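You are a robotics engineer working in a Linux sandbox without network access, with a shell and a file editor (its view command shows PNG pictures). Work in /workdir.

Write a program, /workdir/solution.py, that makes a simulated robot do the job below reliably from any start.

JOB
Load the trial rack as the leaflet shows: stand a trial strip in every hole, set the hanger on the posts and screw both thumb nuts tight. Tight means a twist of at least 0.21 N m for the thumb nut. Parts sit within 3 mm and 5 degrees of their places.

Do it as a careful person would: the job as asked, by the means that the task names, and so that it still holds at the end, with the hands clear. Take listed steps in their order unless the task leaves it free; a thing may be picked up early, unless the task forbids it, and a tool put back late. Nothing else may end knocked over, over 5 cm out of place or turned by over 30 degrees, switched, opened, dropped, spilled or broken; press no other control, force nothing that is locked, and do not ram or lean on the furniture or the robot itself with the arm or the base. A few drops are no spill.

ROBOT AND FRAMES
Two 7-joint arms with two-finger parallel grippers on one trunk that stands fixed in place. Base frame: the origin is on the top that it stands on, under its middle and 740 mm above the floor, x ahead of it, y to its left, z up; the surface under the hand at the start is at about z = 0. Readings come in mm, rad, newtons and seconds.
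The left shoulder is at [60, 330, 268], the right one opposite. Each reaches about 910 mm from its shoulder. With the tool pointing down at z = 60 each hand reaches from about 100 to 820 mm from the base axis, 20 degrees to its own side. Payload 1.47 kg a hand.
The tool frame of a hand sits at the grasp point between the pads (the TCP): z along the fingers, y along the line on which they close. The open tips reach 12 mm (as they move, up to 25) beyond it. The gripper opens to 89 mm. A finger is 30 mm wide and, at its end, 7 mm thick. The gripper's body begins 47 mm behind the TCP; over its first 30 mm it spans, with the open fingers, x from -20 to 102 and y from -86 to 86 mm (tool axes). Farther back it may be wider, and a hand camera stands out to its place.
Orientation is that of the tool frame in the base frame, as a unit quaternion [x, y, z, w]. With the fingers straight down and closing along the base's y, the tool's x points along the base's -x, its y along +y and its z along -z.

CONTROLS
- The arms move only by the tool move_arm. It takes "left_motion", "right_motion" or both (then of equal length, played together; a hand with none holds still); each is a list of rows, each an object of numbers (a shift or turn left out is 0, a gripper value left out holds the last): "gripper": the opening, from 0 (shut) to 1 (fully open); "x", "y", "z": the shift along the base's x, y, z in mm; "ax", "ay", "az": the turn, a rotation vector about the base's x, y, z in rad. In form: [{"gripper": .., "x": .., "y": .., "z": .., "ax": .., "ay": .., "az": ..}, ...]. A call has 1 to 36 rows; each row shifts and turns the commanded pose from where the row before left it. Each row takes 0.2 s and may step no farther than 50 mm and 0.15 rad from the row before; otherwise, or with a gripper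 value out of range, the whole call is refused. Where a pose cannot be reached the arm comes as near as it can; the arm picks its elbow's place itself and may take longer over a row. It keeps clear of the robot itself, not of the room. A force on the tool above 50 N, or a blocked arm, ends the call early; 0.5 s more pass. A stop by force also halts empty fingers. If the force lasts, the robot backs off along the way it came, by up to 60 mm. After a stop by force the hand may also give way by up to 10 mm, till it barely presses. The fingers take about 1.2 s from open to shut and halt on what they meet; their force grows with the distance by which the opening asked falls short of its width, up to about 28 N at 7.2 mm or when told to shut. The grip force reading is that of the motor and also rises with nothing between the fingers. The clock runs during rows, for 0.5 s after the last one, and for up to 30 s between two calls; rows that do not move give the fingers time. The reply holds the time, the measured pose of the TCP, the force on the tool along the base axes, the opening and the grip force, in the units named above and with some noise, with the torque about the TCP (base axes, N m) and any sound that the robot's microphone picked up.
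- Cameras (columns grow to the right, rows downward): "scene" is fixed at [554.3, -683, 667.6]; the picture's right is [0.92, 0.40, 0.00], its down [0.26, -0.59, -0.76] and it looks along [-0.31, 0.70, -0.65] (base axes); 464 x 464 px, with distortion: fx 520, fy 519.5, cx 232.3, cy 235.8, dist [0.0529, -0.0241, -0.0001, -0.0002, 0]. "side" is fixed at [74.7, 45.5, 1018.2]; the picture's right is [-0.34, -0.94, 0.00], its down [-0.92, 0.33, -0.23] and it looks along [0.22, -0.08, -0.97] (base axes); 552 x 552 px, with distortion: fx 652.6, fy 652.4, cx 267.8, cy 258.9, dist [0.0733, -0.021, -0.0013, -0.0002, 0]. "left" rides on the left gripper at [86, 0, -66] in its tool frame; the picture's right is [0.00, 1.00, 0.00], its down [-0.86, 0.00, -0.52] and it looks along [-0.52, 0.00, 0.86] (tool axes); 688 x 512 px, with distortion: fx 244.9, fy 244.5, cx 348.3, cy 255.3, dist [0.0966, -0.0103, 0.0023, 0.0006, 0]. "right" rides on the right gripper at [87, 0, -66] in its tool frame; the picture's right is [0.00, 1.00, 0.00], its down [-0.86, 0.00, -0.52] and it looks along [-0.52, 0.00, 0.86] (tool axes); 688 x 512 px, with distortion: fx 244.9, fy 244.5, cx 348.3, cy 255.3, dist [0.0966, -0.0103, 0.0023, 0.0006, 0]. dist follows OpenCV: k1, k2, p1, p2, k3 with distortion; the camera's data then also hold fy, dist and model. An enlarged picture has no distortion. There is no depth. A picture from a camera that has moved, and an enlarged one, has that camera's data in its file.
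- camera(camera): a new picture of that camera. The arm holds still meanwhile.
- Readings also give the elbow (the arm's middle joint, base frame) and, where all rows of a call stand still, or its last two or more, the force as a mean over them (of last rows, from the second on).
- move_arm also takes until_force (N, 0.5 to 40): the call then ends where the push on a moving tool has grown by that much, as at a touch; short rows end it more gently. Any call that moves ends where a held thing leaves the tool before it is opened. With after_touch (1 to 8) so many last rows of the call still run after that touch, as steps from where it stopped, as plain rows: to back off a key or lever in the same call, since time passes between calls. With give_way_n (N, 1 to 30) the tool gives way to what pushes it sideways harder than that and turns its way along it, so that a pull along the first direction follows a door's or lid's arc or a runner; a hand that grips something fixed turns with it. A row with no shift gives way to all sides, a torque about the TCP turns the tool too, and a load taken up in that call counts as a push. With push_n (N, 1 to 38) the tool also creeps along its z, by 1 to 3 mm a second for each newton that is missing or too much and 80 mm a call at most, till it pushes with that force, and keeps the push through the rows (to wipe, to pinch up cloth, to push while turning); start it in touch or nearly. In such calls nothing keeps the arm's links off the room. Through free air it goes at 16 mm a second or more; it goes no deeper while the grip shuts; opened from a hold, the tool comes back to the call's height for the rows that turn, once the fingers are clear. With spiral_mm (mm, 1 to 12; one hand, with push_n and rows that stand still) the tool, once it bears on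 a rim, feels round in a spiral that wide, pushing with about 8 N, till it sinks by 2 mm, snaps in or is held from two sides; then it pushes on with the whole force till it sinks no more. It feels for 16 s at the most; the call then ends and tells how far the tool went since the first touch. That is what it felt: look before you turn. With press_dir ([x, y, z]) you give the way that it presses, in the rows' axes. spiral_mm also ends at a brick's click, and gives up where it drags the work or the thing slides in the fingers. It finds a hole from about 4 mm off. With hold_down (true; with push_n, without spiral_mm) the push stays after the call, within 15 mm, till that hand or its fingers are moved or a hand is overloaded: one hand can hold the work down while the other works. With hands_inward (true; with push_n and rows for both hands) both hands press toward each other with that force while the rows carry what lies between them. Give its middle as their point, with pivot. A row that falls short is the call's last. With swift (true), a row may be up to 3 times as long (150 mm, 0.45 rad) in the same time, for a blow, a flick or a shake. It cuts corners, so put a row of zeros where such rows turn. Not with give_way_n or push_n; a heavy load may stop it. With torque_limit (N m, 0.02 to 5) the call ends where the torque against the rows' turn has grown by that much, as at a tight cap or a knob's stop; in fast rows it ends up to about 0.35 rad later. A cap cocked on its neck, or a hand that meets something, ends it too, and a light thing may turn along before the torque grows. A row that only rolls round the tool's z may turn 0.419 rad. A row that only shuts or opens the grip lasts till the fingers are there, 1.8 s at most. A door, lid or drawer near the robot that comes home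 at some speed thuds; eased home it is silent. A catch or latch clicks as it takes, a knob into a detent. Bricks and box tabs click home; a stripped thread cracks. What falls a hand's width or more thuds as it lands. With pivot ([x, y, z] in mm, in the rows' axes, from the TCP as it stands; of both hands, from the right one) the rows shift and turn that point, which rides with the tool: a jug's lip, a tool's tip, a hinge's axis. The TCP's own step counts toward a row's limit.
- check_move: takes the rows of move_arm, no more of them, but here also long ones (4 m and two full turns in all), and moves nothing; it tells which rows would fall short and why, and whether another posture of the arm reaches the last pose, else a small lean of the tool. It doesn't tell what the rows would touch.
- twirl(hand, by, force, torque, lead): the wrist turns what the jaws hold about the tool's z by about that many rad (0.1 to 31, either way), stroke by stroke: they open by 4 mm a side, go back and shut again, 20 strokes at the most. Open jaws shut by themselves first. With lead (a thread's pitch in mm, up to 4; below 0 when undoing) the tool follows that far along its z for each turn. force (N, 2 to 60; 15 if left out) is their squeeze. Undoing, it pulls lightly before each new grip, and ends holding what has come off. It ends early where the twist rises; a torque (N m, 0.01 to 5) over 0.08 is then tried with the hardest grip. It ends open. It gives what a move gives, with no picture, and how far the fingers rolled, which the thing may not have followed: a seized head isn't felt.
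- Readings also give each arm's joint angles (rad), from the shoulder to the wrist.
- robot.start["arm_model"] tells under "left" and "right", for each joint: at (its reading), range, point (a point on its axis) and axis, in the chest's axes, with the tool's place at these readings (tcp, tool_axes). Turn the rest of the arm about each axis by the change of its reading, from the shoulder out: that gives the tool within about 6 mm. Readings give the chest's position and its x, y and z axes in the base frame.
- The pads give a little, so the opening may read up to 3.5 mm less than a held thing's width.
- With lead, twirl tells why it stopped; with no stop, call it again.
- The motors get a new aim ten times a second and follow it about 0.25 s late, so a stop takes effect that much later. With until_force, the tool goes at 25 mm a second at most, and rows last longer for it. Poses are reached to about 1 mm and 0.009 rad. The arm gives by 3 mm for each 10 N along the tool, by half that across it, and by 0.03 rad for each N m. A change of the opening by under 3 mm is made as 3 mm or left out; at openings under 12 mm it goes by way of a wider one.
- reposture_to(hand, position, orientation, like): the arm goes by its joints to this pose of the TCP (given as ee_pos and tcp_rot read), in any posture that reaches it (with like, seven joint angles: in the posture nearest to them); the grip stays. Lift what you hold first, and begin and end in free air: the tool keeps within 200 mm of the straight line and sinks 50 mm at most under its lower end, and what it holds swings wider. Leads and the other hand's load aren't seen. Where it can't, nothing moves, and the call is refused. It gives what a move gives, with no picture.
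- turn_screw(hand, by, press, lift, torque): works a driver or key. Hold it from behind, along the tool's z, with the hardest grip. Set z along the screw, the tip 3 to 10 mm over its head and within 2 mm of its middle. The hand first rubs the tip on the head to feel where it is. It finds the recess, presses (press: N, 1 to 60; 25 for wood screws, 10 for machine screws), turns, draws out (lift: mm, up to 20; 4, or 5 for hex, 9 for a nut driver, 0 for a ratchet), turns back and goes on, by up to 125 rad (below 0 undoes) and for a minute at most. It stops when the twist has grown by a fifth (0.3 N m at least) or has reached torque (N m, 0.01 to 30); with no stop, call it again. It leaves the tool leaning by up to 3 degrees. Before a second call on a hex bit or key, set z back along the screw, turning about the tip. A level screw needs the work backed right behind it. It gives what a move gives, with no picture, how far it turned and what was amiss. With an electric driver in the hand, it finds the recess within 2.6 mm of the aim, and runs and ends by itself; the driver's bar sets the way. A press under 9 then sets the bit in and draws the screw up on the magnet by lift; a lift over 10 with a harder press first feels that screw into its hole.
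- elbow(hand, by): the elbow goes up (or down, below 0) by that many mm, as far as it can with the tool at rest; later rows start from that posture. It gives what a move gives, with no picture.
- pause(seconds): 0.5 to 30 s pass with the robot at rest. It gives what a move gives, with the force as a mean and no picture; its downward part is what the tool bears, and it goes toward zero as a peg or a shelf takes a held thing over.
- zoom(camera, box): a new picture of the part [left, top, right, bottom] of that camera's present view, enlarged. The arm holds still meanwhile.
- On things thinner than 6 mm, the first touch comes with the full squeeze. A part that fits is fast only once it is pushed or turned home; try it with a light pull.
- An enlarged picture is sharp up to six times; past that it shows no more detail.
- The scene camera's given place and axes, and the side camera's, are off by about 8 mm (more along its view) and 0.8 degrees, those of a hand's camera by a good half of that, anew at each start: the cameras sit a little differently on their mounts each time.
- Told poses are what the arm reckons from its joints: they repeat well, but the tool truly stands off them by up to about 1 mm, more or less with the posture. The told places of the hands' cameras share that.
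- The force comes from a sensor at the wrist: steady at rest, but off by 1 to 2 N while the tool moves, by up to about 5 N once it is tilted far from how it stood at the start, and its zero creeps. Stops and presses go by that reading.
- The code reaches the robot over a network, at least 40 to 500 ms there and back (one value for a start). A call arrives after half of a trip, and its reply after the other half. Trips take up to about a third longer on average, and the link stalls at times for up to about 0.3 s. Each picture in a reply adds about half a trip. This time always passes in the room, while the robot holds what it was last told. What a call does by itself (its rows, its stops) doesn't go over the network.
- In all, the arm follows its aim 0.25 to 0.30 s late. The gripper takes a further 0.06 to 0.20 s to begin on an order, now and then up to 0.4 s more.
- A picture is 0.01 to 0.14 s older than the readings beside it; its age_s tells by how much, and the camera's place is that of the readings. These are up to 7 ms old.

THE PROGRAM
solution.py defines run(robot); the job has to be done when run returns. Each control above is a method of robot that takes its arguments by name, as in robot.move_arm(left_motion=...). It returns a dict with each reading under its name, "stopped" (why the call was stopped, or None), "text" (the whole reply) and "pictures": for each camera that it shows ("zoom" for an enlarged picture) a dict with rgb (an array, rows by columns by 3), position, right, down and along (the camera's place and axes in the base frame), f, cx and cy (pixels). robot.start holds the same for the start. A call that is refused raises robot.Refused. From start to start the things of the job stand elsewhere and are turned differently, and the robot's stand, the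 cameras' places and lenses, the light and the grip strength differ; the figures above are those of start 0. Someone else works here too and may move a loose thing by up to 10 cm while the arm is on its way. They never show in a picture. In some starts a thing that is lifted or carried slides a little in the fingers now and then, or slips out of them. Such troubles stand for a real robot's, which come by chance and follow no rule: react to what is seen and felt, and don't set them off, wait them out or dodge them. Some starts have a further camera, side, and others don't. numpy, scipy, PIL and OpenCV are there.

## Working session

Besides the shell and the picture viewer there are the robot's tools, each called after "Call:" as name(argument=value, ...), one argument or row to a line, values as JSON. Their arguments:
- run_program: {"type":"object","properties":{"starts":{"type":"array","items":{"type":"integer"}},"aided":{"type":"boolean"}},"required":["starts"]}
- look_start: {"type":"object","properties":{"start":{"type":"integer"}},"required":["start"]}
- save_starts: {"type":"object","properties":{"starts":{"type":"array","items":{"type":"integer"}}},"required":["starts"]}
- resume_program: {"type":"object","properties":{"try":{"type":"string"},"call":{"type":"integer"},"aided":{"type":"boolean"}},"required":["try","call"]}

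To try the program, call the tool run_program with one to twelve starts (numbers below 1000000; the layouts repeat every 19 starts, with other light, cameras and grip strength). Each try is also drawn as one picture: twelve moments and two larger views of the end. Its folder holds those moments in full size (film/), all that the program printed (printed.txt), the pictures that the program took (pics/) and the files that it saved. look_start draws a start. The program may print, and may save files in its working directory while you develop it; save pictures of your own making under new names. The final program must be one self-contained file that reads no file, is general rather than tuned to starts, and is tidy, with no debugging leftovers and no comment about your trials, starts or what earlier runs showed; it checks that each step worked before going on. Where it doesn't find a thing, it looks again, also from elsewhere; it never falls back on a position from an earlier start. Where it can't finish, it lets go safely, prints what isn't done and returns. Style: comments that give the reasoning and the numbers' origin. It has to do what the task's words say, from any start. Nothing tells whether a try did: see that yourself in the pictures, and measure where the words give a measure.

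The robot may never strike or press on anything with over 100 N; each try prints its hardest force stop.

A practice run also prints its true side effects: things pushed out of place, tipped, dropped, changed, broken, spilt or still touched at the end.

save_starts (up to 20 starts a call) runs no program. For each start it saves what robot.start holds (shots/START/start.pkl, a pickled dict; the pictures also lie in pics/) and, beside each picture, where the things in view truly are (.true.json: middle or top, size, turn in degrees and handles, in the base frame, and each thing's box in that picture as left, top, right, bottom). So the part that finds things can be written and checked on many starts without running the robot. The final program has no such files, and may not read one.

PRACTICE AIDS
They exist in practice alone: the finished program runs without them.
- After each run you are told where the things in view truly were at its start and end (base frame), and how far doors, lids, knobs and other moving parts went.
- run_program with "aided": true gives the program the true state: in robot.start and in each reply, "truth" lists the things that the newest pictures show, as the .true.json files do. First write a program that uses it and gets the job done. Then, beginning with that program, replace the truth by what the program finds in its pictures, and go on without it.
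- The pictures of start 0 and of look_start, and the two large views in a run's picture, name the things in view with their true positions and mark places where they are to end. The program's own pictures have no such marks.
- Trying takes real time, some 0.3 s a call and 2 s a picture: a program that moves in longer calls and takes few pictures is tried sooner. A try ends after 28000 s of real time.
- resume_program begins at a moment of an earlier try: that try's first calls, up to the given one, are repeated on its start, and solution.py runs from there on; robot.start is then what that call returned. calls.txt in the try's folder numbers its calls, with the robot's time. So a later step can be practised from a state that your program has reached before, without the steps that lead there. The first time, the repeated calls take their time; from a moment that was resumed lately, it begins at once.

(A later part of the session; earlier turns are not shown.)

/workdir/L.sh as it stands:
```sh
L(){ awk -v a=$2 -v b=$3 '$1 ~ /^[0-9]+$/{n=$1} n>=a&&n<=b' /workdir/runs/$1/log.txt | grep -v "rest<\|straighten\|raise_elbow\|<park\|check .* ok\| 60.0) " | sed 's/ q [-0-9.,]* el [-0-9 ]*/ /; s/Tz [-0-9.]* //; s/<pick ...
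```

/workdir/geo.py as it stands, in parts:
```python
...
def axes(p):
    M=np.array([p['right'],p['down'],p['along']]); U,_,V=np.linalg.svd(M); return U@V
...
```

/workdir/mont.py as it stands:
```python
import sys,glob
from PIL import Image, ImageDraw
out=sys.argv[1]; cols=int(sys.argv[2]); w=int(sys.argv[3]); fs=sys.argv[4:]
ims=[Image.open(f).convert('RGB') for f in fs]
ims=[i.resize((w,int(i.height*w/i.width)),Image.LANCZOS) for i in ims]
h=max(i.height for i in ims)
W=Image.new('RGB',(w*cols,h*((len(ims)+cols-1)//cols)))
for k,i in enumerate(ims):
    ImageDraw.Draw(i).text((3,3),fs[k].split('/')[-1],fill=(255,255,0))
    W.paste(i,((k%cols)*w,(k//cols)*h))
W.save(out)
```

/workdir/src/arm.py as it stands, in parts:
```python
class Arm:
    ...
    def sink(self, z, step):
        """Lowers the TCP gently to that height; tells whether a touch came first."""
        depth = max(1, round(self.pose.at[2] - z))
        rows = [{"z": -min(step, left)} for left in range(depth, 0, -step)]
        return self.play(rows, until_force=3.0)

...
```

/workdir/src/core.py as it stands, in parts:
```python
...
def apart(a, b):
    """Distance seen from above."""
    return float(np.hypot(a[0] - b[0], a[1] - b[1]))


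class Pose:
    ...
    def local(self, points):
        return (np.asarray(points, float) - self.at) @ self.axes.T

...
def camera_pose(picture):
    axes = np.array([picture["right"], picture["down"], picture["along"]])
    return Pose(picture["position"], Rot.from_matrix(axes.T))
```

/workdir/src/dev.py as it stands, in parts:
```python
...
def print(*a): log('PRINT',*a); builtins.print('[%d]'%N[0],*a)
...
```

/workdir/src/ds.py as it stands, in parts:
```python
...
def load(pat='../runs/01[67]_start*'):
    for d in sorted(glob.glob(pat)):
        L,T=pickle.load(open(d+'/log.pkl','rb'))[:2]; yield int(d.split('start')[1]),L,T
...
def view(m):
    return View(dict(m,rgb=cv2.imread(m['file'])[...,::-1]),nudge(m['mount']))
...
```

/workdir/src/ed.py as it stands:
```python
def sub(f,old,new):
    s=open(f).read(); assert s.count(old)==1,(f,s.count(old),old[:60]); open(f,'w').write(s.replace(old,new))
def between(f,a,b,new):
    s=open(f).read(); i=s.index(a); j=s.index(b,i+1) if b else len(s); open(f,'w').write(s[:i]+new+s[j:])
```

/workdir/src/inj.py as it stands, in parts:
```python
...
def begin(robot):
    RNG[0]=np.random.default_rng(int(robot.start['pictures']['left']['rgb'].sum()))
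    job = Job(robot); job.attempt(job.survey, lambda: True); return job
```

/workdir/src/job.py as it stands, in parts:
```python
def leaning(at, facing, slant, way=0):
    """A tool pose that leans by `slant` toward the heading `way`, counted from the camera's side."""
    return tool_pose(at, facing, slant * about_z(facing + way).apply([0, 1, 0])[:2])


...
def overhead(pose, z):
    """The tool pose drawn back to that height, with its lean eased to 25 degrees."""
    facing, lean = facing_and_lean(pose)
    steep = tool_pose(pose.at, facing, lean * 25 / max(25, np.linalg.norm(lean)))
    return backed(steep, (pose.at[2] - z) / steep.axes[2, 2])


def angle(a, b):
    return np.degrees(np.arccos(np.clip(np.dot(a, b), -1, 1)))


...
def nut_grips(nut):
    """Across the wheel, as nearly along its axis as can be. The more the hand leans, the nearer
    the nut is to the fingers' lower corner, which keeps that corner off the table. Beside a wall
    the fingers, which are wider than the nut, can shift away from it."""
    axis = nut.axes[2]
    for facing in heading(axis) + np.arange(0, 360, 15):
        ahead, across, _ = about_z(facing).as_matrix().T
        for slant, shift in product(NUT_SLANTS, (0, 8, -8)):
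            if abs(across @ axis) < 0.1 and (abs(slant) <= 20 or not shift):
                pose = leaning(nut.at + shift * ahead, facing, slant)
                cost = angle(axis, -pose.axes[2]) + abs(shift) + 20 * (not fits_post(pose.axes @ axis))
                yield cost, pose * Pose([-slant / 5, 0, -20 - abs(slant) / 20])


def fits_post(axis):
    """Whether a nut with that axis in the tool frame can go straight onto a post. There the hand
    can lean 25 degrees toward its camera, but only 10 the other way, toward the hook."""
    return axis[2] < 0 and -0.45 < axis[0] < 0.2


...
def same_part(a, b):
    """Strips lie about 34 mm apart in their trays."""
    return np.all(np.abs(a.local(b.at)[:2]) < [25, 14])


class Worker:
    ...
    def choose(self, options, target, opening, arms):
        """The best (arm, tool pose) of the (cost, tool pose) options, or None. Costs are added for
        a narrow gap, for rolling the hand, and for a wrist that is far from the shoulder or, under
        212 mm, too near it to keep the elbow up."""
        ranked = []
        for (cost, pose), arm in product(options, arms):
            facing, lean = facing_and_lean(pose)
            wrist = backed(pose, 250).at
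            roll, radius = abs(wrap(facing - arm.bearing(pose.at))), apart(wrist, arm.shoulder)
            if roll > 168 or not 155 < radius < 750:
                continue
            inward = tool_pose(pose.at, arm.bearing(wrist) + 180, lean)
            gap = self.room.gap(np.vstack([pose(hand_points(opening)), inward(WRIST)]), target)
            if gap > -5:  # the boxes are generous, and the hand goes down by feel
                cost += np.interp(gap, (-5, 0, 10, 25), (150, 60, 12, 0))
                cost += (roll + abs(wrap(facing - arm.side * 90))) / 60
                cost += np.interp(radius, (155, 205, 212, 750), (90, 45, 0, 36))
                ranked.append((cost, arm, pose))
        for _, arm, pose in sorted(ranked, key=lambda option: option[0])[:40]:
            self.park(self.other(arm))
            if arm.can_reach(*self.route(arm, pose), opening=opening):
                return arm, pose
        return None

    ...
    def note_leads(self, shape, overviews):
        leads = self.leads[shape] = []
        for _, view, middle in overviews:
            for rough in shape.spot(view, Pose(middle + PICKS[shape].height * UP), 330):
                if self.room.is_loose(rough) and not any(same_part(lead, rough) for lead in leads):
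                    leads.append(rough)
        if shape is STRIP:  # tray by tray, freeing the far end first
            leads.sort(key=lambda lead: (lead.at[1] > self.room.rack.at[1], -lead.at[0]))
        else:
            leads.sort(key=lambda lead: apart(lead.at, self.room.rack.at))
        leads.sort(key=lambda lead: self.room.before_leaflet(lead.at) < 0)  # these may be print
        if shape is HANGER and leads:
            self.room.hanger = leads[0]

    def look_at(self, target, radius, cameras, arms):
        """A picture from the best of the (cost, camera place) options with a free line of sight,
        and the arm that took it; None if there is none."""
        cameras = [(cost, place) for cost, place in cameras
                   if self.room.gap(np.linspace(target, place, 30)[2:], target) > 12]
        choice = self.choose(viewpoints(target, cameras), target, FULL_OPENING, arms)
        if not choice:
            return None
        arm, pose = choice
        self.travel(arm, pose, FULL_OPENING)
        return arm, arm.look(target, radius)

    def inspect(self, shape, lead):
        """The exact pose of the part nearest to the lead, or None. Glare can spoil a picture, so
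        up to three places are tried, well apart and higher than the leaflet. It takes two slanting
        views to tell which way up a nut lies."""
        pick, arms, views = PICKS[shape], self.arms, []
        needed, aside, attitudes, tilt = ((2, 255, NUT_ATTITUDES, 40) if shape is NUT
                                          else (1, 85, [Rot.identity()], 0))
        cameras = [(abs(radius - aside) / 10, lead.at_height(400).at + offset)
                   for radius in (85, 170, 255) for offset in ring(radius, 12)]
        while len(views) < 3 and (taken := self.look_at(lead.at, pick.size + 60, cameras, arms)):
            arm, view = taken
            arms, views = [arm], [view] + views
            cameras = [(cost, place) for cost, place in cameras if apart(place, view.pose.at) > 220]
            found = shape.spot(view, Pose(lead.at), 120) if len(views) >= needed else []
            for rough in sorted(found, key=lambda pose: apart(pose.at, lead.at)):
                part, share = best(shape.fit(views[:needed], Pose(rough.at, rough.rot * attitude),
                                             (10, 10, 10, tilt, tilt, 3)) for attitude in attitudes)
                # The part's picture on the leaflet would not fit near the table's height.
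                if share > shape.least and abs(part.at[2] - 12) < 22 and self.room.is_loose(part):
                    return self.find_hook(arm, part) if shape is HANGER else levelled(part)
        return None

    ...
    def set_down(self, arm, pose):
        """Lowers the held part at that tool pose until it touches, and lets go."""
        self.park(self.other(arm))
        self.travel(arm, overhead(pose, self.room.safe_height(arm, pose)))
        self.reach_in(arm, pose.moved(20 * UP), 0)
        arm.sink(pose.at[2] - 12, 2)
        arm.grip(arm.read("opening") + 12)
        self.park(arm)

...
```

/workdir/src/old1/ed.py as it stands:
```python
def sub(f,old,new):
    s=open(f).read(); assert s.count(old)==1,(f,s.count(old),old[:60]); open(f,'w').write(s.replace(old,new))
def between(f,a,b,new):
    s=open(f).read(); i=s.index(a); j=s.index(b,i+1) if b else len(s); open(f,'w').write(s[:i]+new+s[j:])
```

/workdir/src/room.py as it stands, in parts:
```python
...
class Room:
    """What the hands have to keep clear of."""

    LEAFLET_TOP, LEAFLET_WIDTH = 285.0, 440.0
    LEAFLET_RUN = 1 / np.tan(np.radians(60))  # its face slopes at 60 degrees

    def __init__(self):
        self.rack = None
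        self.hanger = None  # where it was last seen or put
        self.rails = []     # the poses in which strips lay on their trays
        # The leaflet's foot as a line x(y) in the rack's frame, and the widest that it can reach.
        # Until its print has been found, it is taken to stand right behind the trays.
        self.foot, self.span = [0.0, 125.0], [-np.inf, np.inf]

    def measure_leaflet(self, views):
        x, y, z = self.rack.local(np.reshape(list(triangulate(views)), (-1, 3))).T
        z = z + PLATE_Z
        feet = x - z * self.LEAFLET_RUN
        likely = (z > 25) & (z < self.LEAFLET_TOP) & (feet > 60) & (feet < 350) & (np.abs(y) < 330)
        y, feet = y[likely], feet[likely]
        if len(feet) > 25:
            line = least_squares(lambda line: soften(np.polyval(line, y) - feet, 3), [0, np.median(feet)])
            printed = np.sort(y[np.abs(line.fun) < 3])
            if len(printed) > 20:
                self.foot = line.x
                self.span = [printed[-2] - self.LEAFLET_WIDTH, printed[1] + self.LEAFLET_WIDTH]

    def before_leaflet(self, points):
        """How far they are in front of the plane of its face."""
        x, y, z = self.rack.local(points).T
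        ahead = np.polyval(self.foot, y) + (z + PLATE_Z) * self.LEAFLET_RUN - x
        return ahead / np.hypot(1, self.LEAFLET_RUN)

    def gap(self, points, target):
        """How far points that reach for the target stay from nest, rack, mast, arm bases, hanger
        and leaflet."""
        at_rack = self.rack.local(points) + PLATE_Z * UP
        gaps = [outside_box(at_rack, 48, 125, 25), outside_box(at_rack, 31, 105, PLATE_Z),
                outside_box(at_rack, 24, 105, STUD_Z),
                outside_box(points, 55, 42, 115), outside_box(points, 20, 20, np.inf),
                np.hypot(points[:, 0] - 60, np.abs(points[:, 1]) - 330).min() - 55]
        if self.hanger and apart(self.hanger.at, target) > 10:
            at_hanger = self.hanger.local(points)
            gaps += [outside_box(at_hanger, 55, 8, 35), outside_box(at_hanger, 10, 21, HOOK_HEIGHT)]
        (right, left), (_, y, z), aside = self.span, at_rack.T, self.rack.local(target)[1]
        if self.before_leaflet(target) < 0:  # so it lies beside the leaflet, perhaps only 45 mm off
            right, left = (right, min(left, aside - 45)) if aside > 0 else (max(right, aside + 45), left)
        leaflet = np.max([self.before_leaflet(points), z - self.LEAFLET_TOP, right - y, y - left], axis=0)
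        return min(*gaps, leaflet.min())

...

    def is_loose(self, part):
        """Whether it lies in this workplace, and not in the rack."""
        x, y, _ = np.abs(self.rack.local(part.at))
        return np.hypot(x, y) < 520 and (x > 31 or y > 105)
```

View /workdir/runs/030_start125/film.png

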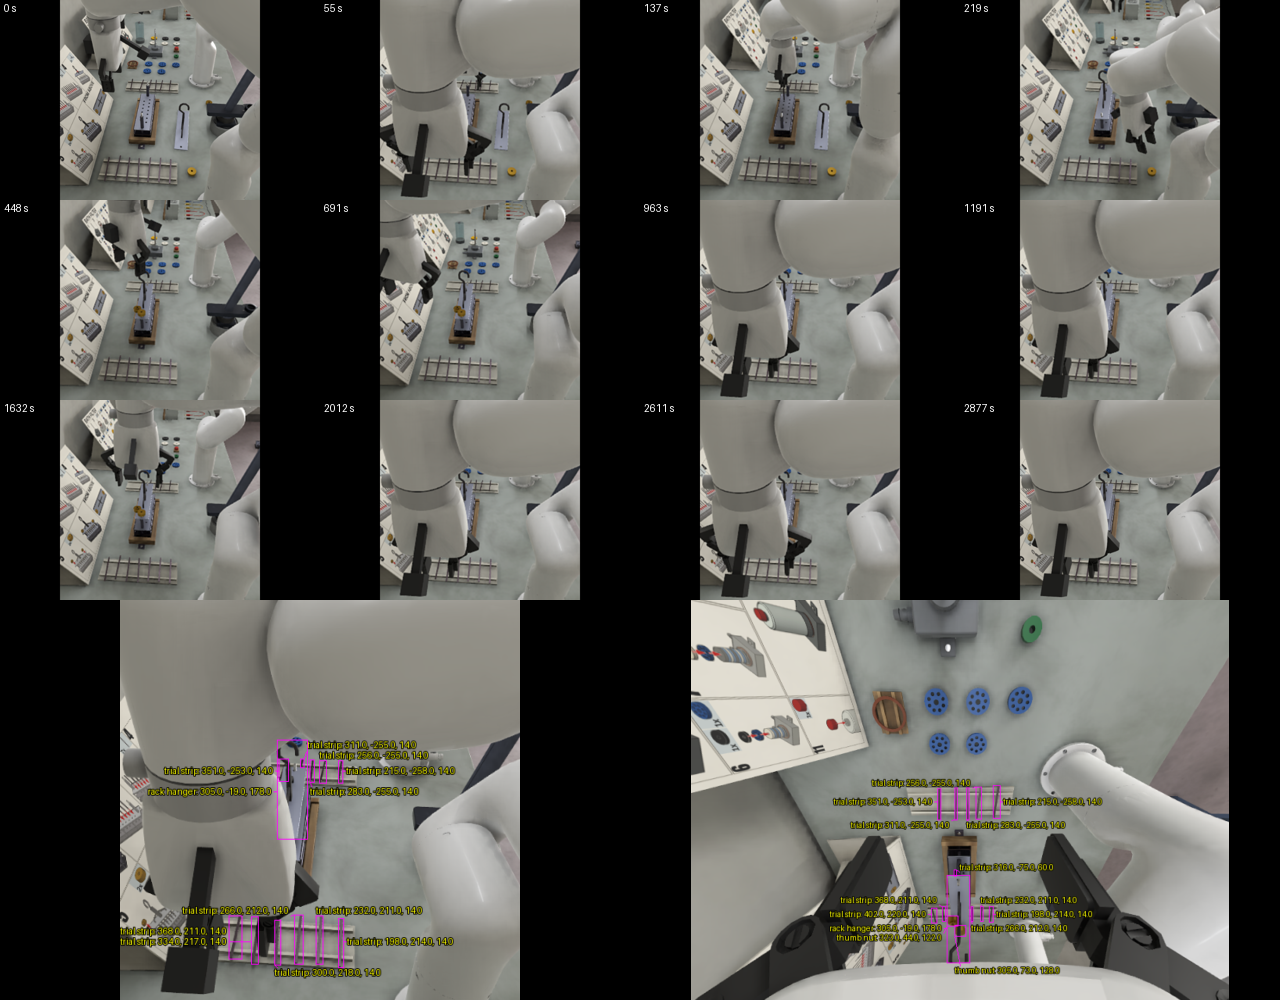

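```bash
cd /workdir; grep "ZOOM" runs/030_start97/log.txt | awk '$1>280 && $1<306' ; grep "ZOOM.*overviews" runs/030_start89/log.txt | tail -14; ls shots/1/pics shots/2/pics; python3 mont.py v/m1.png 3 520 start0/pics/000_side.png $(ls -v runs/030_start89/pics/*zoom.png | sed -n "2p;4p") shots/2/pics/*_left.png shots/2/pics/*_scene.png shots/2/pics/*_right.png
```

```text
285 ZOOM 50 left look<look_at<inspect<parts<pick_up<start_nut
289 ZOOM 51 left look<look_at<inspect<parts<pick_up<start_nut
293 ZOOM 52 left look<look_at<inspect<parts<pick_up<start_nut
297 ZOOM 53 left look<look_at<inspect<parts<pick_up<start_nut
301 ZOOM 54 left look<look_at<inspect<parts<pick_up<start_nut
307 ZOOM 57 right look<overviews<note_leads<nl<parts<pick_up<start_nut
311 ZOOM 58 right look<overviews<note_leads<nl<parts<pick_up<start_nut
440 ZOOM 86 left look<overviews<note_leads<nl<parts<pick_up<start_nut
443 ZOOM 87 left look<overviews<note_leads<nl<parts<pick_up<start_nut
447 ZOOM 88 left look<overviews<note_leads<nl<parts<pick_up<start_nut
453 ZOOM 89 right look<overviews<note_leads<nl<parts<pick_up<start_nut
456 ZOOM 90 right look<overviews<note_leads<nl<parts<pick_up<start_nut
460 ZOOM 91 right look<overviews<note_leads<nl<parts<pick_up<start_nut
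574 ZOOM 115 left look<overviews<note_leads<nl<parts<pick_up<start_nut
577 ZOOM 116 left look<overviews<note_leads<nl<parts<pick_up<start_nut
580 ZOOM 117 left look<overviews<note_leads<nl<parts<pick_up<start_nut
586 ZOOM 118 right look<overviews<note_leads<nl<parts<pick_up<start_nut
589 ZOOM 119 right look<overviews<note_leads<nl<parts<pick_up<start_nut
593 ZOOM 120 right look<overviews<note_leads<nl<parts<pick_up<start_nut
shots/1/pics:
000_left.json
000_left.png
000_left.true.json
000_right.json
000_right.png
000_right.true.json
000_scene.json
000_scene.png
000_scene.true.json
000_side.json
000_side.png
000_side.true.json

shots/2/pics:
000_left.json
000_left.png
000_left.true.json
000_right.json
000_right.png
000_right.true.json
000_scene.json
000_scene.png
000_scene.true.json
000_side.json
000_side.png
000_side.true.json
```

View /workdir/v/m1.png

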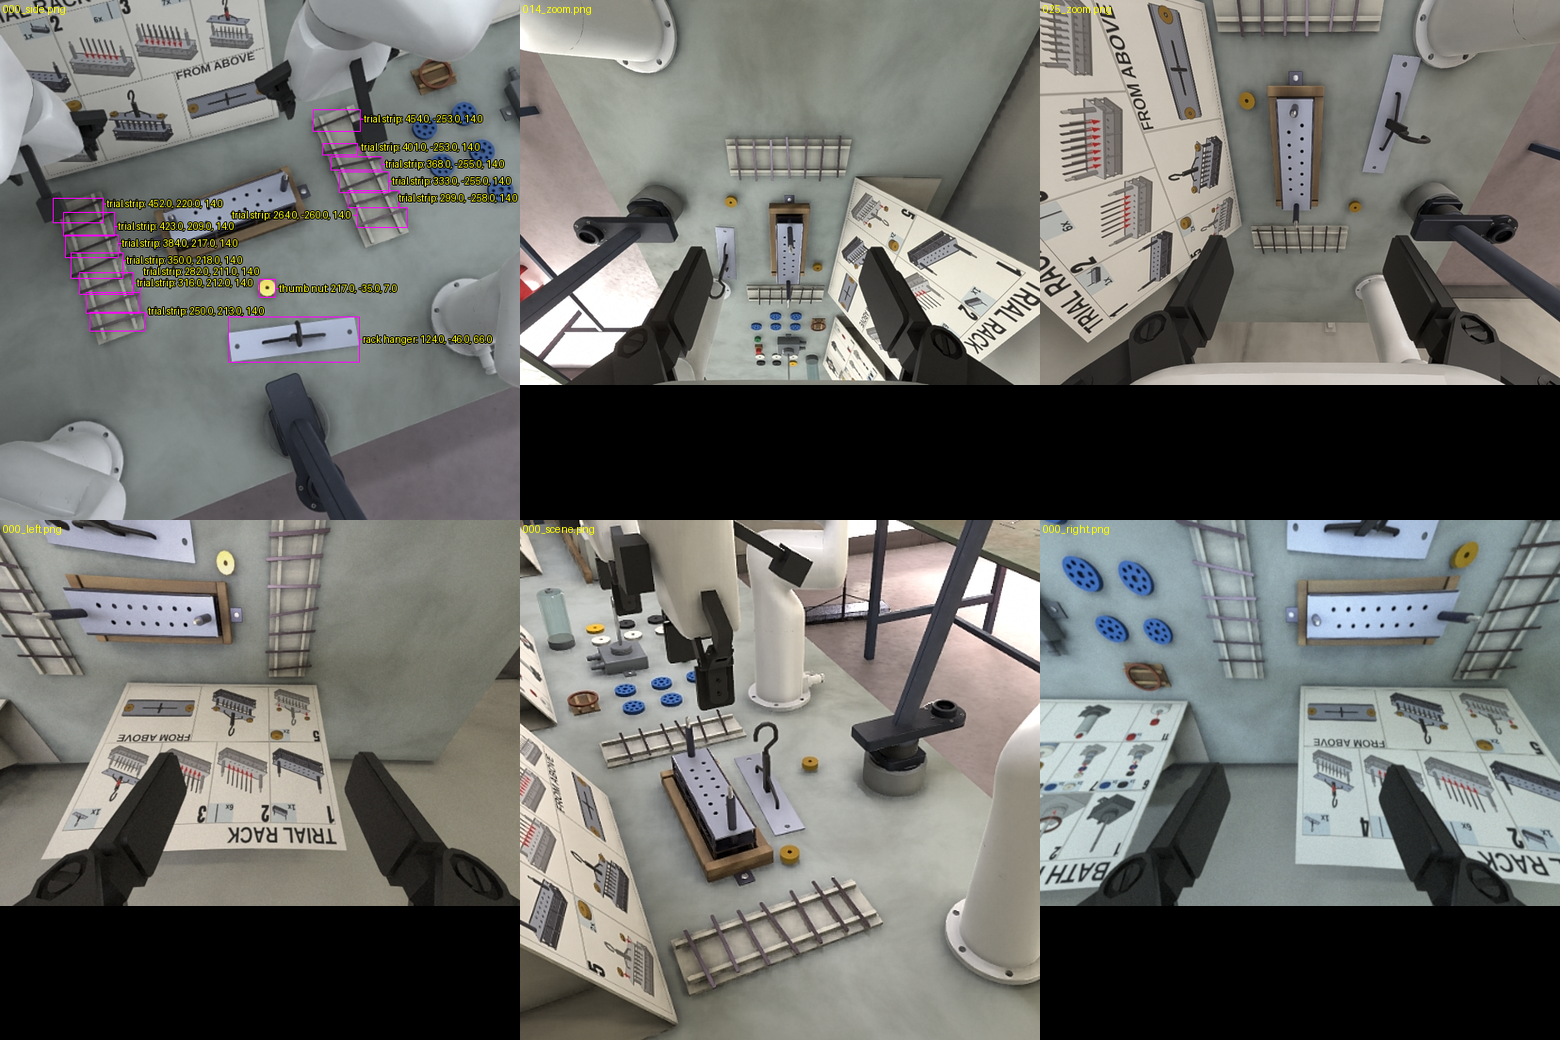

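```bash
cd /workdir; cat > src/w1.py <<'E'
import pickle,numpy as np,cv2,json
T=[]
for s in (0,1,2,4,5,6,10,12,14,15,16,18):
    d=pickle.load(open(f'/workdir/shots/{s}/start.pkl','rb')); p=d['pictures']['left']
    tr=json.load(open(f'/workdir/shots/{s}/pics/000_scene.true.json'))
    xs,ys=np.meshgrid(np.arange(150,850,2.),np.arange(500,-100,-2.))
    P=np.stack([xs,ys,0*xs],-1).reshape(-1,3)-p['position']; R=np.array([p['right'],p['down'],p['along']])
    uv=cv2.projectPoints(P@R.T,np.zeros(3),np.zeros(3),np.array([[p['f'],0,p['cx']],[0,p['f'],p['cy']],[0,0,1]]),np.array(p['dist'],float))[0].reshape(*xs.shape,2).astype(np.float32)
    im=cv2.remap(p['rgb'],uv,None,cv2.INTER_LINEAR)[...,::-1].copy()
    for x in range(200,850,50): cv2.line(im,((x-150)//2,0),((x-150)//2,25 if x%100 else 45),(0,0,255)); 
    for x in range(200,850,100): cv2.putText(im,str(x),((x-150)//2-12,58),0,.4,(0,255,255))
    cv2.putText(im,str(s),(2,290),0,.7,(0,255,0)); T.append(im)
cv2.imwrite('/workdir/v/m1.png',np.vstack([np.hstack(T[i:i+4]) for i in (0,4,8)]))
E
python3 src/w1.py; grep -h "sink<set_down" runs/030*/log.txt | sed 's/ q [-0-9.,]* el [-0-9 ]*/ /' | cut -c1-190; . ./L.sh;  L 030_start89 159 625 250 | grep "leads\|T thumb\|share 0.[3-9]" | head -40
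```

```text
513 867 R sink<set_down<turn_over<start_nut [189.8   7.4  29.3] -80.6 [39.1  6.5] F -0.5 0.2 0.6 Tz -0.05 op 26.8 STOP stopped in row 12 (right hand): the force on the tool changed by as mu
514 868 R rest<sink<set_down<turn_over<start_nut [189.8   7.4  29.3] -80.6 [39.1  6.5] F -0.1 0.4 0.6 Tz -0.05 op 26.8 
198 392 R sink<set_down<turn_over<start_nut [188.5 -97.3  35.3] -60.0 [34.4 20.3] F -0.4 -0.3 0.2 Tz -0.01 op 28.1 STOP stopped in row 13 (right hand): the force on the tool changed by as mu
199 393 R rest<sink<set_down<turn_over<start_nut [188.5 -97.3  35.3] -60.0 [34.4 20.3] F -0.4 0.2 0.0 Tz -0.01 op 28.1 
227 468 R sink<set_down<turn_over<start_nut [180.   30.9  28.7] 80.3 [39.4 -6.8] F -0.3 0.6 0.4 Tz -0.05 op 28.1 STOP stopped in row 10 (right hand): the force on the tool changed by as mu
228 470 R rest<sink<set_down<turn_over<start_nut [180.   30.9  28.7] 80.3 [39.4 -6.8] F -0.1 0.8 0.4 Tz -0.04 op 28.1 
259 561 L sink<set_down<turn_over<start_nut [220.3  -2.9  28.7] -79.8 [-39.   -6.7] F -0.7 1.1 1.7 Tz 0.07 op 26.0 STOP stopped in row 12 (left hand): the force on the tool changed by as muc
260 562 L rest<sink<set_down<turn_over<start_nut [220.3  -2.9  28.7] -79.8 [-39.2  -6.7] F -0.4 1.2 1.5 Tz 0.04 op 26.0 
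207 340 R sink<set_down<put_back [  39.  -145.4   27.2] 148.6 [-4.9 -8.4] F 0.0 -0.3 0.0 Tz 0.0 op 28.1 STOP stopped in row 12 (right hand): the force on the tool changed by as mu
208 341 R rest<sink<set_down<put_back [  39.  -145.3   27.2] 148.7 [-4.9 -8.4] F 0.0 0.0 -0.1 Tz -0.01 op 28.1 
190 343 R sink<set_down<turn_over<start_nut [ 104.9 -122.2   29. ] -179.6 [  0.  -39.8] F -0.4 0.6 -0.1 Tz -0.03 op 26.0 STOP stopped in row 10 (right hand): the force on the tool changed by
191 344 R rest<sink<set_down<turn_over<start_nut [ 104.9 -122.2   29. ] -179.6 [  0.  -39.9] F -0.1 0.6 0.2 Tz -0.04 op 26.0 
223 420 R sink<set_down<turn_over<start_nut [ 107.2 -122.4   28.7] -179.9 [  0.3 -40.2] F -0.8 0.5 0.8 Tz -0.03 op 26.0 STOP stopped in row 12 (right hand): the force on the tool changed by 
224 421 R rest<sink<set_down<turn_over<start_nut [ 107.2 -122.4   28.7] -179.9 [  0.3 -40.2] F -1.0 1.1 0.5 Tz -0.06 op 26.0 
341 656 R sink<set_down<put_back [ 105.9 -189.6   29. ] -29.2 [-19.3 -34.2] F -0.7 0.7 0.9 Tz -0.02 op 27.2 STOP stopped in row 11 (right hand): the force on the tool changed by as mu
342 657 R rest<sink<set_down<put_back [ 106.  -189.7   29. ] -29.2 [-19.3 -34.2] F -0.5 1.0 0.6 Tz -0.03 op 27.2 
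373 725 R sink<set_down<turn_over<start_nut [  94.5 -174.2   28.8] 59.9 [-34.5  20.1] F -0.4 0.6 0.8 Tz 0.1 op 26.0 STOP stopped in row 10 (right hand): the force on the tool changed by as m
374 726 R rest<sink<set_down<turn_over<start_nut [  94.5 -174.2   28.8] 59.7 [-34.5  20.1] F -0.8 0.6 0.7 Tz 0.11 op 26.0 
409 807 R sink<set_down<turn_over<start_nut [ 112.8 -187.    31.8] 159.9 [-13.3 -37.4] F -1.1 0.8 1.5 Tz -0.01 op 26.0 STOP stopped in row 12 (right hand): the force on the tool changed by a
410 808 R rest<sink<set_down<turn_over<start_nut [ 112.9 -187.1   31.8] 159.8 [-13.3 -37.4] F -0.9 1.0 1.1 Tz -0.04 op 26.0 
359 618 R sink<set_down<turn_over<start_nut [143.5 -16.5  28.9] -59.7 [34.6 20.2] F 0.3 0.1 0.4 Tz 0.05 op 26.0 STOP stopped in row 11 (right hand): the force on the tool changed by as mu st
360 619 R rest<sink<set_down<turn_over<start_nut [143.4 -16.3  28.9] -59.7 [34.6 20.2] F 0.5 0.6 -0.1 Tz 0.05 op 26.0 stops so far: 1, the hardest at 66 N
192 355 L sink<set_down<turn_over<start_nut [170.9 -72.   29. ] -79.8 [-39.6  -6.9] F -0.2 -0.1 0.7 Tz 0.01 op 26.0 STOP stopped in row 11 (left hand): the force on the tool changed by as mu
193 357 L rest<sink<set_down<turn_over<start_nut [170.9 -72.   29. ] -79.8 [-39.6  -6.9] F -0.1 -0.2 0.6 Tz 0.02 op 26.0 
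224 446 R sink<set_down<turn_over<start_nut [171.7  34.   28.8] 80.3 [39.4 -6.7] F -0.7 -0.1 0.5 Tz -0.01 op 26.0 STOP stopped in row 12 (right hand): the force on the tool changed by as mu
225 448 R rest<sink<set_down<turn_over<start_nut [171.7  34.   28.8] 80.2 [39.4 -6.7] F -1.0 0.0 0.4 Tz -0.04 op 26.0 
315 545 R sink<set_down<turn_over<start_nut [222.9  11.3  28.8] -99.6 [39.3 -6.8] F 0.4 0.2 2.2 Tz 0.04 op 26.0 STOP stopped in row 11 (right hand): the force on the tool changed by as mu
316 546 R rest<sink<set_down<turn_over<start_nut [222.9  11.4  28.8] -99.6 [39.3 -6.8] F 0.3 0.1 2.1 Tz 0.02 op 26.0 
383 768 L sink<set_down<turn_over<start_nut [188.5  27.9  28.9] 79.8 [-39.4   7.2] F 0.3 0.3 0.6 Tz -0.07 op 27.6 STOP stopped in row 10 (left hand): the force on the tool changed by as muc
384 769 L rest<sink<set_down<turn_over<start_nut [188.5  27.8  29. ] 79.8 [-39.4   7.2] F 0.2 0.4 0.3 Tz -0.06 op 27.6 
417 859 R sink<set_down<turn_over<start_nut [187.7 -11.   29.5] -80.0 [39.   6.8] F 1.0 -1.4 0.8 Tz 0.04 op 26.1 STOP stopped in row 10 (right hand): the force on the tool passed its limit a
418 861 R rest<sink<set_down<turn_over<start_nut [187.3 -10.9  29.4] -80.0 [39.2  6.9] F 0.1 -0.9 -0.1 Tz -0.01 op 26.1 stops so far: 1, the hardest at 50 N
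459 943 R sink<set_down<turn_over<start_nut [183.7  31.6  29.1] 80.3 [39.3 -7.2] F 0.6 0.1 1.1 Tz 0.04 op 28.1 STOP stopped in row 10 (right hand): the force on the tool changed by as mu
460 945 R rest<sink<set_down<turn_over<start_nut [182.6  31.5  29.1] 80.4 [39.2 -7.1] F 0.6 0.5 1.0 Tz 0.05 op 28.1 
527 1137 L sink<set_down<turn_over<start_nut [219.9  -8.2  28.9] -60.3 [-34.8 -19.8] F -0.1 0.2 0.6 Tz 0.01 op 25.9 STOP stopped in row 13 (left hand): the force on the tool changed by as mu
528 1139 L rest<sink<set_down<turn_over<start_nut [219.9  -8.2  28.9] -60.3 [-34.8 -19.8] F -0.1 0.0 0.5 Tz 0.01 op 25.9 
399 727 R sink<set_down<turn_over<start_nut [138.3 -22.   33.3] -60.0 [35.  20.2] F -0.1 -0.5 0.6 Tz -0.05 op 26.1 STOP stopped in row 14 (right hand): the force on the tool changed by as mu
400 728 R rest<sink<set_down<turn_over<start_nut [138.2 -22.1  33.3] -60.0 [35.  20.3] F -0.2 -0.3 0.6 Tz -0.05 op 26.1 stops so far: 1, the hardest at 52 N
329 651 L sink<set_down<turn_over<start_nut [182.5 -21.   28.6] -80.0 [-39.4  -6.9] F 0.8 0.7 -0.2 Tz -0.17 op 26.1 STOP stopped in row 11 (left hand): the force on the tool changed by as mu
330 652 L rest<sink<set_down<turn_over<start_nut [182.5 -21.   28.6] -80.0 [-39.4  -6.9] F 0.4 0.6 -0.4 Tz -0.15 op 26.1 
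363 744 R sink<set_down<turn_over<start_nut [217.5  13.2  29. ] 59.9 [ 34.9 -19.6] F 0.0 0.0 0.4 Tz -0.01 op 26.1 STOP stopped in row 12 (right hand): the force on the tool changed by as mu
364 746 R rest<sink<set_down<turn_over<start_nut [217.5  13.2  29. ] 59.7 [ 34.9 -19.6] F 0.2 0.4 0.6 Tz -0.01 op 26.1 
 T thumb nut (428.0, -316.0, 13.0) 30.0 145
 best [ 428.54 -314.73 13.7 ] yaw 59.9 tilt 145.5 to -123 share 0.43 next 138 0.24
 best [170.8 10.95 5.92] yaw 0.1 tilt 0.3 to 111 share 0.48 next 180 0.38
 fit nut [170.28 11.09 6.83] yaw 0.1 d [-0.52 0.14 0.92 0. 0. 0. ] share 0.54
 T thumb nut (297.0, -31.0, 160.0) 176.0 1
 best [298.34 -30.78 159.06] yaw 99.2 tilt 0.2 to -30 share 0.53
 T thumb nut (304.0, -27.0, 128.0) 178.0 0
 fit nut [304.7 -26.23 127.99] yaw 0.0 d [-1.21 0.26 2.99 0. 0. 0. ] share 0.48
 best [ 496.66 -106.21 17.72] yaw 165.9 tilt 108.0 to 16 share 0.30 next 132 0.23
 best [ 429.2 -314.87 13.71] yaw 59.8 tilt 146.1 to -121 share 0.57 next 34 0.40
 best [ 428.96 -314.65 14.07] yaw 60.0 tilt 146.2 to -122 share 0.59 next 34 0.40
296 502 L move<travel<overviews<note_leads<nl<parts [290.3 419.9 330.1] 90.2 [0.1 0.1] F 0.1 0.8 -0.2 op 88.7 
298 ZOOM 55 left look<overviews<note_leads<nl<parts
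299 505 L move<travel<overviews<note_leads<nl<parts [289.7 169.6 330.4] 90.1 [0.2 0.1] F 0.0 0.9 -0.3 op 88.7 
302 ZOOM 56 left look<overviews<note_leads<nl<parts
305 511 R move<travel<overviews<note_leads<nl<parts [ 290. -419.6 329.4] -89.9 [ 0.1 -0.1] F 0.1 0.7 -0.1 op 88.7 
307 ZOOM 57 right look<overviews<note_leads<nl<parts
308 514 R move<travel<overviews<note_leads<nl<parts [ 289.5 -169.9 330.6] -90.0 [-0.5 -0.2] F 0.3 0.5 0.1 op 88.7 
311 ZOOM 58 right look<overviews<note_leads<nl<parts
 leads nut [[313, 59, 9], [306, 96, 9], [434, -318, 9], [501, -159, 9], [505, -132, 9], [502, -196, 9], [539, -34, 9], [500, -296, 9], [500, -334, 9], [536, -542, 9]] [ 0.02 133.65]
 best [ 428.7 -314.76 14.51] yaw -4.9 tilt 145.1 to -122 share 0.55 next 36 0.44
 best [ 500.7 -105.5 19.73] yaw -179.9 tilt 85.7 to -180 share 0.34 next 111 0.29
 best [ 428.71 -314.77 14.18] yaw -4.9 tilt 145.5 to -122 share 0.57 next 35 0.42
 best [ 428.6 -314.7 14.1] yaw -5.0 tilt 145.1 to -123 share 0.56 next 35 0.38
438 757 L move<travel<overviews<note_leads<nl<parts [499.2 330.2 330.1] 90.0 [0.1 0.1] F -0.3 0.8 -0.3 op 88.7 
440 ZOOM 86 left look<overviews<note_leads<nl<parts
441 761 L move<travel<overviews<note_leads<nl<parts [470.8 110.2 330.6] 90.0 [0.1 0.1] F -0.2 0.5 -0.1 op 88.7 
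443 ZOOM 87 left look<overviews<note_leads<nl<parts
444 764 L move<travel<overviews<note_leads<nl<parts [190.5 110.5 328.9] 90.0 [-0.1 -0.2] F -0.1 0.6 -0.3 op 88.7 
447 ZOOM 88 left look<overviews<note_leads<nl<parts
451 776 R move<travel<overviews<note_leads<nl<parts [ 499.5 -330.7 330.4] -89.8 [-0.2 -0. ] F 0.3 0.7 0.0 op 88.7 
453 ZOOM 89 right look<overviews<note_leads<nl<parts
454 779 R move<travel<overviews<note_leads<nl<parts [ 470.2 -110.1 329.9] -89.8 [-0.2 -0. ] F 0.3 0.3 0.4 op 88.7 
456 ZOOM 90 right look<overviews<note_leads<nl<parts
457 783 R move<travel<overviews<note_leads<nl<parts [ 190.4 -109.9 328.9] -90.4 [-0. -0.2] F 0.8 0.6 -0.1 op 88.7 
460 ZOOM 91 right look<overviews<note_leads<nl<parts
 leads nut [[359, -132, 9], [232, -131, 9], [356, 53, 9], [228, 51, 9], [427, -314, 9], [475, -205, 9], [524, -107, 9], [521, 40, 9]] [ 0.02 133.65]
 best [ 428.72 -314.77 14.21] yaw -4.9 tilt 145.0 to -123 share 0.55 next 35 0.44
 best [ 428.42 -315.31 13.76] yaw 60.0 tilt 144.5 to -123 share 0.32 next 156 0.21
 best [501.47 -94.17 1.59] yaw -48.4 tilt 96.1 to 9 share 0.30 next 81 0.27
```

View /workdir/v/m1.png

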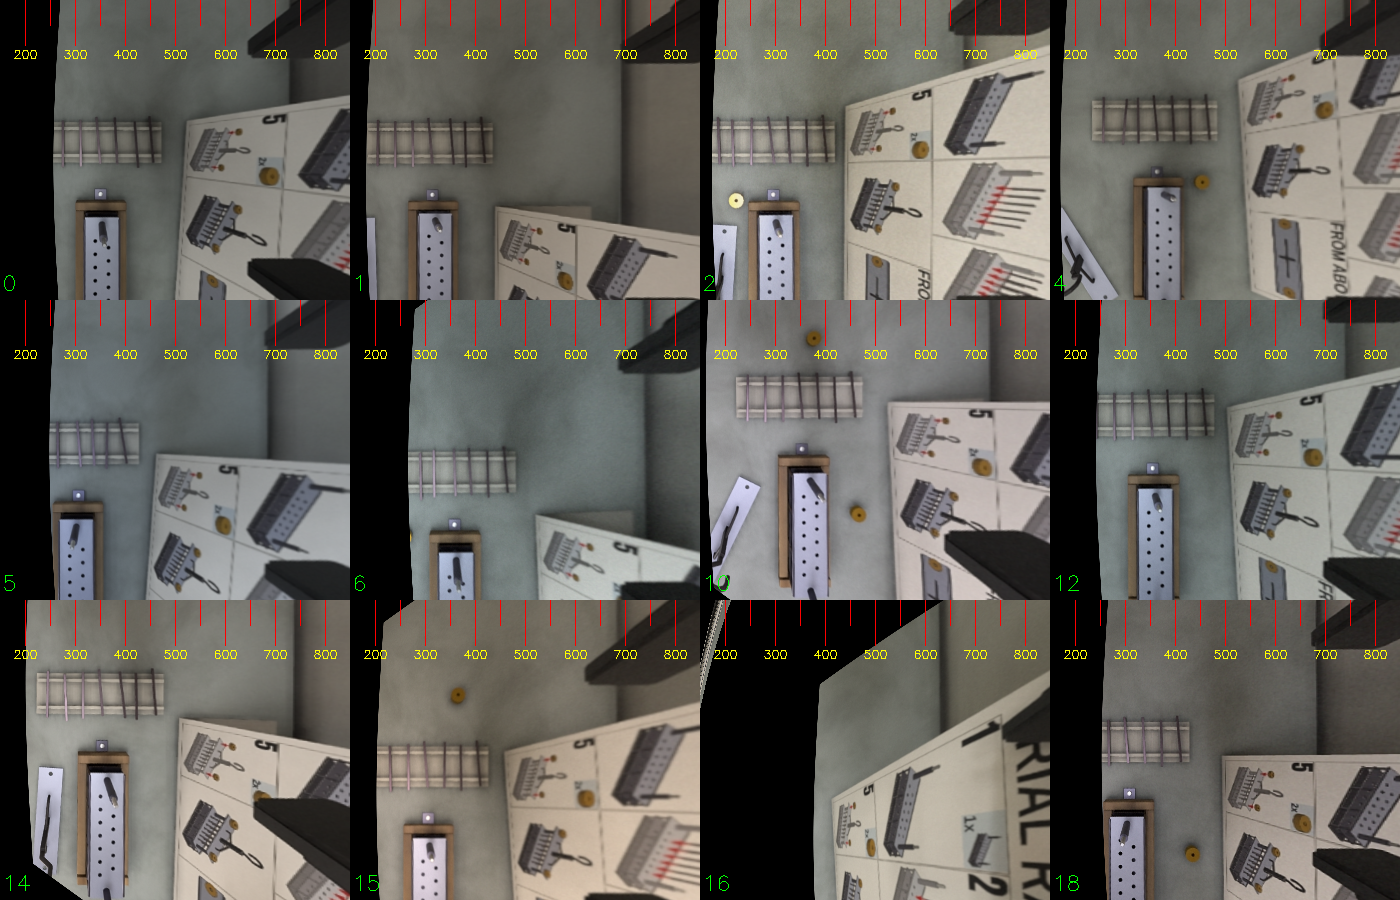

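```bash
cd /workdir/src && python3 - <<'E'
from ed import *
sub('room.py','''    LEAFLET_RUN = 1 / np.tan(np.radians(60))  # its face slopes at 60 degrees
''','''    LEAFLET_RUN = 1 / np.tan(np.radians(60))  # its face slopes at 60 degrees
    WALL = 380.0  # behind the rack, whose nest is screwed to the table
''')
sub('room.py','''        # The leaflet's foot as a line x(y) in the rack's frame, and the widest that it can reach.
        # Until its print has been found, it is taken to stand right behind the trays.
        self.foot, self.span = [0.0, 125.0], [-np.inf, np.inf]
''','''        # The leaflet's foot as a line x(y) in the rack's frame, and the range of y in which print
        # was found. Until then it is taken to stand right behind the trays, and to have no end.
        self.foot, self.printed = [0.0, 125.0], [np.inf, -np.inf]
''')
sub('room.py','''                self.foot = line.x
                self.span = [printed[-2] - self.LEAFLET_WIDTH, printed[1] + self.LEAFLET_WIDTH]
''','''                self.foot, self.printed = line.x, printed[[1, -2]]
''')
sub('room.py','''    def gap(self''','''    def is_print(self, view, point):
        """Whether the line of sight to that point meets the leaflet, which pictures every part."""
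        near, far = self.before_leaflet([view.pose.at, point])
        _, y, _ = self.rack.local((point * near - view.pose.at * far) / (near - far))
        return near > 0 > far and self.printed[0] < y < self.printed[1]

    def gap(self''')
sub('room.py','''        (right, left), (_, y, z), aside = self.span, at_rack.T, self.rack.local(target)[1]
''','''        right, left = self.printed[1] - self.LEAFLET_WIDTH, self.printed[0] + self.LEAFLET_WIDTH
        (_, y, z), aside = at_rack.T, self.rack.local(target)[1]
''')
sub('room.py','''    def is_loose(self, part):
        """Whether it lies in this workplace, and not in the rack."""
        x, y, _ = np.abs(self.rack.local(part.at))
        return np.hypot(x, y) < 520 and (x > 31 or y > 105)''','''    def contains(self, point):
        """Whether it is in this workplace, with room for a hand to roll in front of the wall."""
        x, y, _ = self.rack.local(point)
        return np.hypot(x, y) < 520 and x < self.WALL - 110 and point[0] > 0

    def is_loose(self, part):
        x, y, _ = np.abs(self.rack.local(part.at))
        return self.contains(part.at) and (x > 31 or y > 105)''')
sub('job.py','''            if roll > 168 or not 155 < radius < 750:
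''','''            behind = self.room.rack.local(overhead(pose, 550).at)[0]
            if roll > 168 or not 155 < radius < 750 or behind > self.room.WALL - 110:
''')
sub('job.py','''                if self.room.is_loose(rough) and not any(same_part(lead, rough) for lead in leads):
''','''                if (self.room.is_loose(rough) and not self.room.is_print(view, rough.at)
                        and not any(same_part(lead, rough) for lead in leads)):
''')
sub('job.py','''# these may be print''','''# these may still be print''')
sub('job.py','''        cameras = [(cost, place) for cost, place in cameras
                   if self.room.gap(''','''        cameras = [(cost, place) for cost, place in cameras if self.room.contains(place)
                   and self.room.gap(''')
sub('job.py','''            for rough in sorted(found, key=lambda pose: apart(pose.at, lead.at)):
''','''            found = [rough for rough in found if not self.room.is_print(view, rough.at)]
            for rough in sorted(found, key=lambda pose: apart(pose.at, lead.at)):
''')
sub('job.py','''        arm.sink(pose.at[2] - 12, 2)''','''        arm.sink(pose.at[2] - 12, 1)''')
sub('job.py','''            if abs(across @ axis) < 0.1 and (abs(slant) <= 20 or not shift):
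                pose = leaning(nut.at + shift * ahead, facing, slant)
                cost = angle(axis, -pose.axes[2]) + abs(shift) + 20 * (not fits_post(pose.axes @ axis))
''','''            if abs(across @ axis) < 0.3 and (abs(slant) <= 20 or not shift):
                pose = leaning(nut.at + shift * ahead, facing, slant)
                cost = angle(axis, -pose.axes[2]) + abs(shift) + 100 * abs(across @ axis)
                cost += 20 * (not fits_post(pose.axes @ axis))
''')
sub('job.py','''    return axis[2] < 0 and -0.45 < axis[0] < 0.2
''','''    return axis[2] < 0 and -0.45 < axis[0] < 0.2 and abs(axis[1]) < 0.1
''')
E
cat g1.py; grep -h "thumb nut" -A0 ../shots/*/pics/000_scene.true.json | head -0; python3 - <<'E'
import json,glob,numpy as np
for s in list(range(19))+list(range(100,119)):
    T={}
    for f in glob.glob(f'/workdir/shots/{s}/pics/*.true.json'):
        d=json.load(open(f)); d=d if isinstance(d,list) else d.get('things',d)
        for t in d: T[(t['name'],tuple(t['centre']))]=1
    st=np.array([c for n,c in T if 'strip' in n]); 
    print(s,[c[:2] for n,c in T if 'nut' in n],st[:,0].max()-97,end=' | ')
E
```

```text
import pickle,glob,json,time
exec(open('../solution.py').read().split('# ---------------- dev')[0])
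import ds
np.set_printoptions(precision=0,suppress=True)
class R: pass
def setup(s):
    r=R(); r.start=pickle.load(open(f'../shots/{s}/start.pkl','rb')); r.check_move=lambda **k:{'text':''}
    d=[d for d in sorted(glob.glob('../runs/02[57]_start*')) if int(d.split('start')[1])%19==s][-1]
    L=ds.views(d[8:]); last={m['cam']:m for m in L}
    j=Job(r); j.park=lambda *a:0; j.room.rack=nudge(last['left']['rack'])
    O=[(None,View(dict(m,rgb=cv2.imread(m['file'])[...,::-1]),nudge(last[m['cam']]['mount'])),nudge(m['tool'])([-30,0,330])) for m in L[:4]][::-1]
    j.room.measure_leaflet([o[1] for o in O])
    T={}
    for f in glob.glob(f'../shots/{s}/pics/*.true.json'):
        for t in json.load(open(f))['things']: T[(t['name'],tuple(t['centre']))]=t
    j.room.rails=[Pose(k[1],about_z(t['yaw'])) for k,t in T.items() if 'strip' in k[0]]
    return j,T,O
if __name__=='__main__':
  for s in range(19):
    j,T,O=setup(s); j.note_leads(NUT,O); t0=time.time()
    H=[Pose([*k[1][:2],3],about_z(t['yaw'])) for k,t in T.items() if 'hanger' in k[0]][0]; o=[]
    for k,t in T.items():
        sh=STRIP if 'strip' in k[0] else NUT if 'nut' in k[0] else HANGER
        j.room.hanger=hanger_place(j.room.rack,112) if sh is NUT else H
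        p=Pose([*k[1][:2],{STRIP:15,NUT:7,HANGER:3}[sh]],about_z(0 if sh is NUT else t['yaw']))
        c=j.choose_grip(sh,p)
        if not c: o.append((k,'NONE')); continue
        f,le=facing_and_lean(c[1]); g=j.room.gap(c[1](hand_points(PICKS[sh].opening)),p.at); le=np.linalg.norm(le)
        if sh is not STRIP or le>16 or g<20 or c[0].side*k[1][1]<0: o.append('%s(%d,%d) %s f%d l%d g%d'%(sh.name[0],*k[1][:2],c[0].name[0],f,round(le),min(g,99)))
    print(s,'%.0f %.1f'%(j.room.foot[1],np.degrees(j.room.foot[0])),'%.0fs'%(time.time()-t0),[min(int(apart(l.at,k[1])) for k in T if 'nut' in k[0]) for l in j.leads[NUT]],*o,sep='|')
0 [(217.0, -35.0), (572.0, -225.0)] 357.0 | 1 [(148.0, 144.0), (109.0, -233.0)] 305.0 | 2 [(234.0, 103.0), (112.0, -82.0)] 305.0 | 3 [(474.0, 5.0), (194.0, 128.0)] 355.0 | 4 [(442.0, 142.0), (90.0, -157.0)] 355.0 | 5 [(107.0, -183.0), (96.0, 95.0)] 295.0 | 6 [(259.0, 41.0), (159.0, -91.0)] 355.0 | 7 [(196.0, 195.0), (489.0, -77.0)] 355.0 | 8 [(209.0, 193.0), (437.0, 85.0)] 355.0 | 9 [(599.0, 234.0), (460.0, -119.0)] 355.0 | 10 [(377.0, 428.0), (462.0, 87.0)] 355.0 | 11 [(129.0, 209.0), (40.0, -147.0)] 305.0 | 12 [(221.0, 145.0), (411.0, -284.0)] 355.0 | 13 [(169.0, 10.0), (392.0, -218.0)] 305.0 | 14 [(183.0, 269.0), (140.0, 49.0)] 355.0 | 15 [(363.0, 303.0), (69.0, -163.0)] 305.0 | 16 [(69.0, -217.0), (377.0, -177.0)] 258.0 | 17 [(407.0, 34.0), (68.0, -180.0)] 305.0 | 18 [(428.0, -4.0), (94.0, 112.0)] 305.0 | 100 [(107.0, -183.0), (96.0, 95.0)] 295.0 | 101 [(259.0, 41.0), (159.0, -91.0)] 355.0 | 102 [(196.0, 195.0), (489.0, -77.0)] 355.0 | 103 [(209.0, 193.0), (437.0, 85.0)] 355.0 | 104 [(599.0, 234.0), (460.0, -119.0)] 355.0 | 105 [(377.0, 429.0), (462.0, 88.0)] 355.0 | 106 [(129.0, 209.0), (40.0, -147.0)] 305.0 | 107 [(221.0, 145.0), (411.0, -284.0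)] 355.0 | 108 [(169.0, 10.0), (392.0, -218.0)] 305.0 | 109 [(183.0, 269.0), (140.0, 49.0)] 355.0 | 110 [(363.0, 303.0), (69.0, -163.0)] 305.0 | 111 [(69.0, -217.0), (377.0, -177.0)] 258.0 | 112 [(407.0, 34.0), (68.0, -180.0)] 305.0 | 113 [(428.0, -4.0), (94.0, 112.0)] 305.0 | 114 [(217.0, -35.0), (572.0, -225.0)] 357.0 | 115 [(148.0, 144.0), (109.0, -233.0)] 305.0 | 116 [(234.0, 103.0), (112.0, -82.0)] 305.0 | 117 [(474.0, 5.0), (194.0, 128.0)] 355.0 | 118 [(442.0, 142.0), (90.0, -157.0)] 355.0 | 
```

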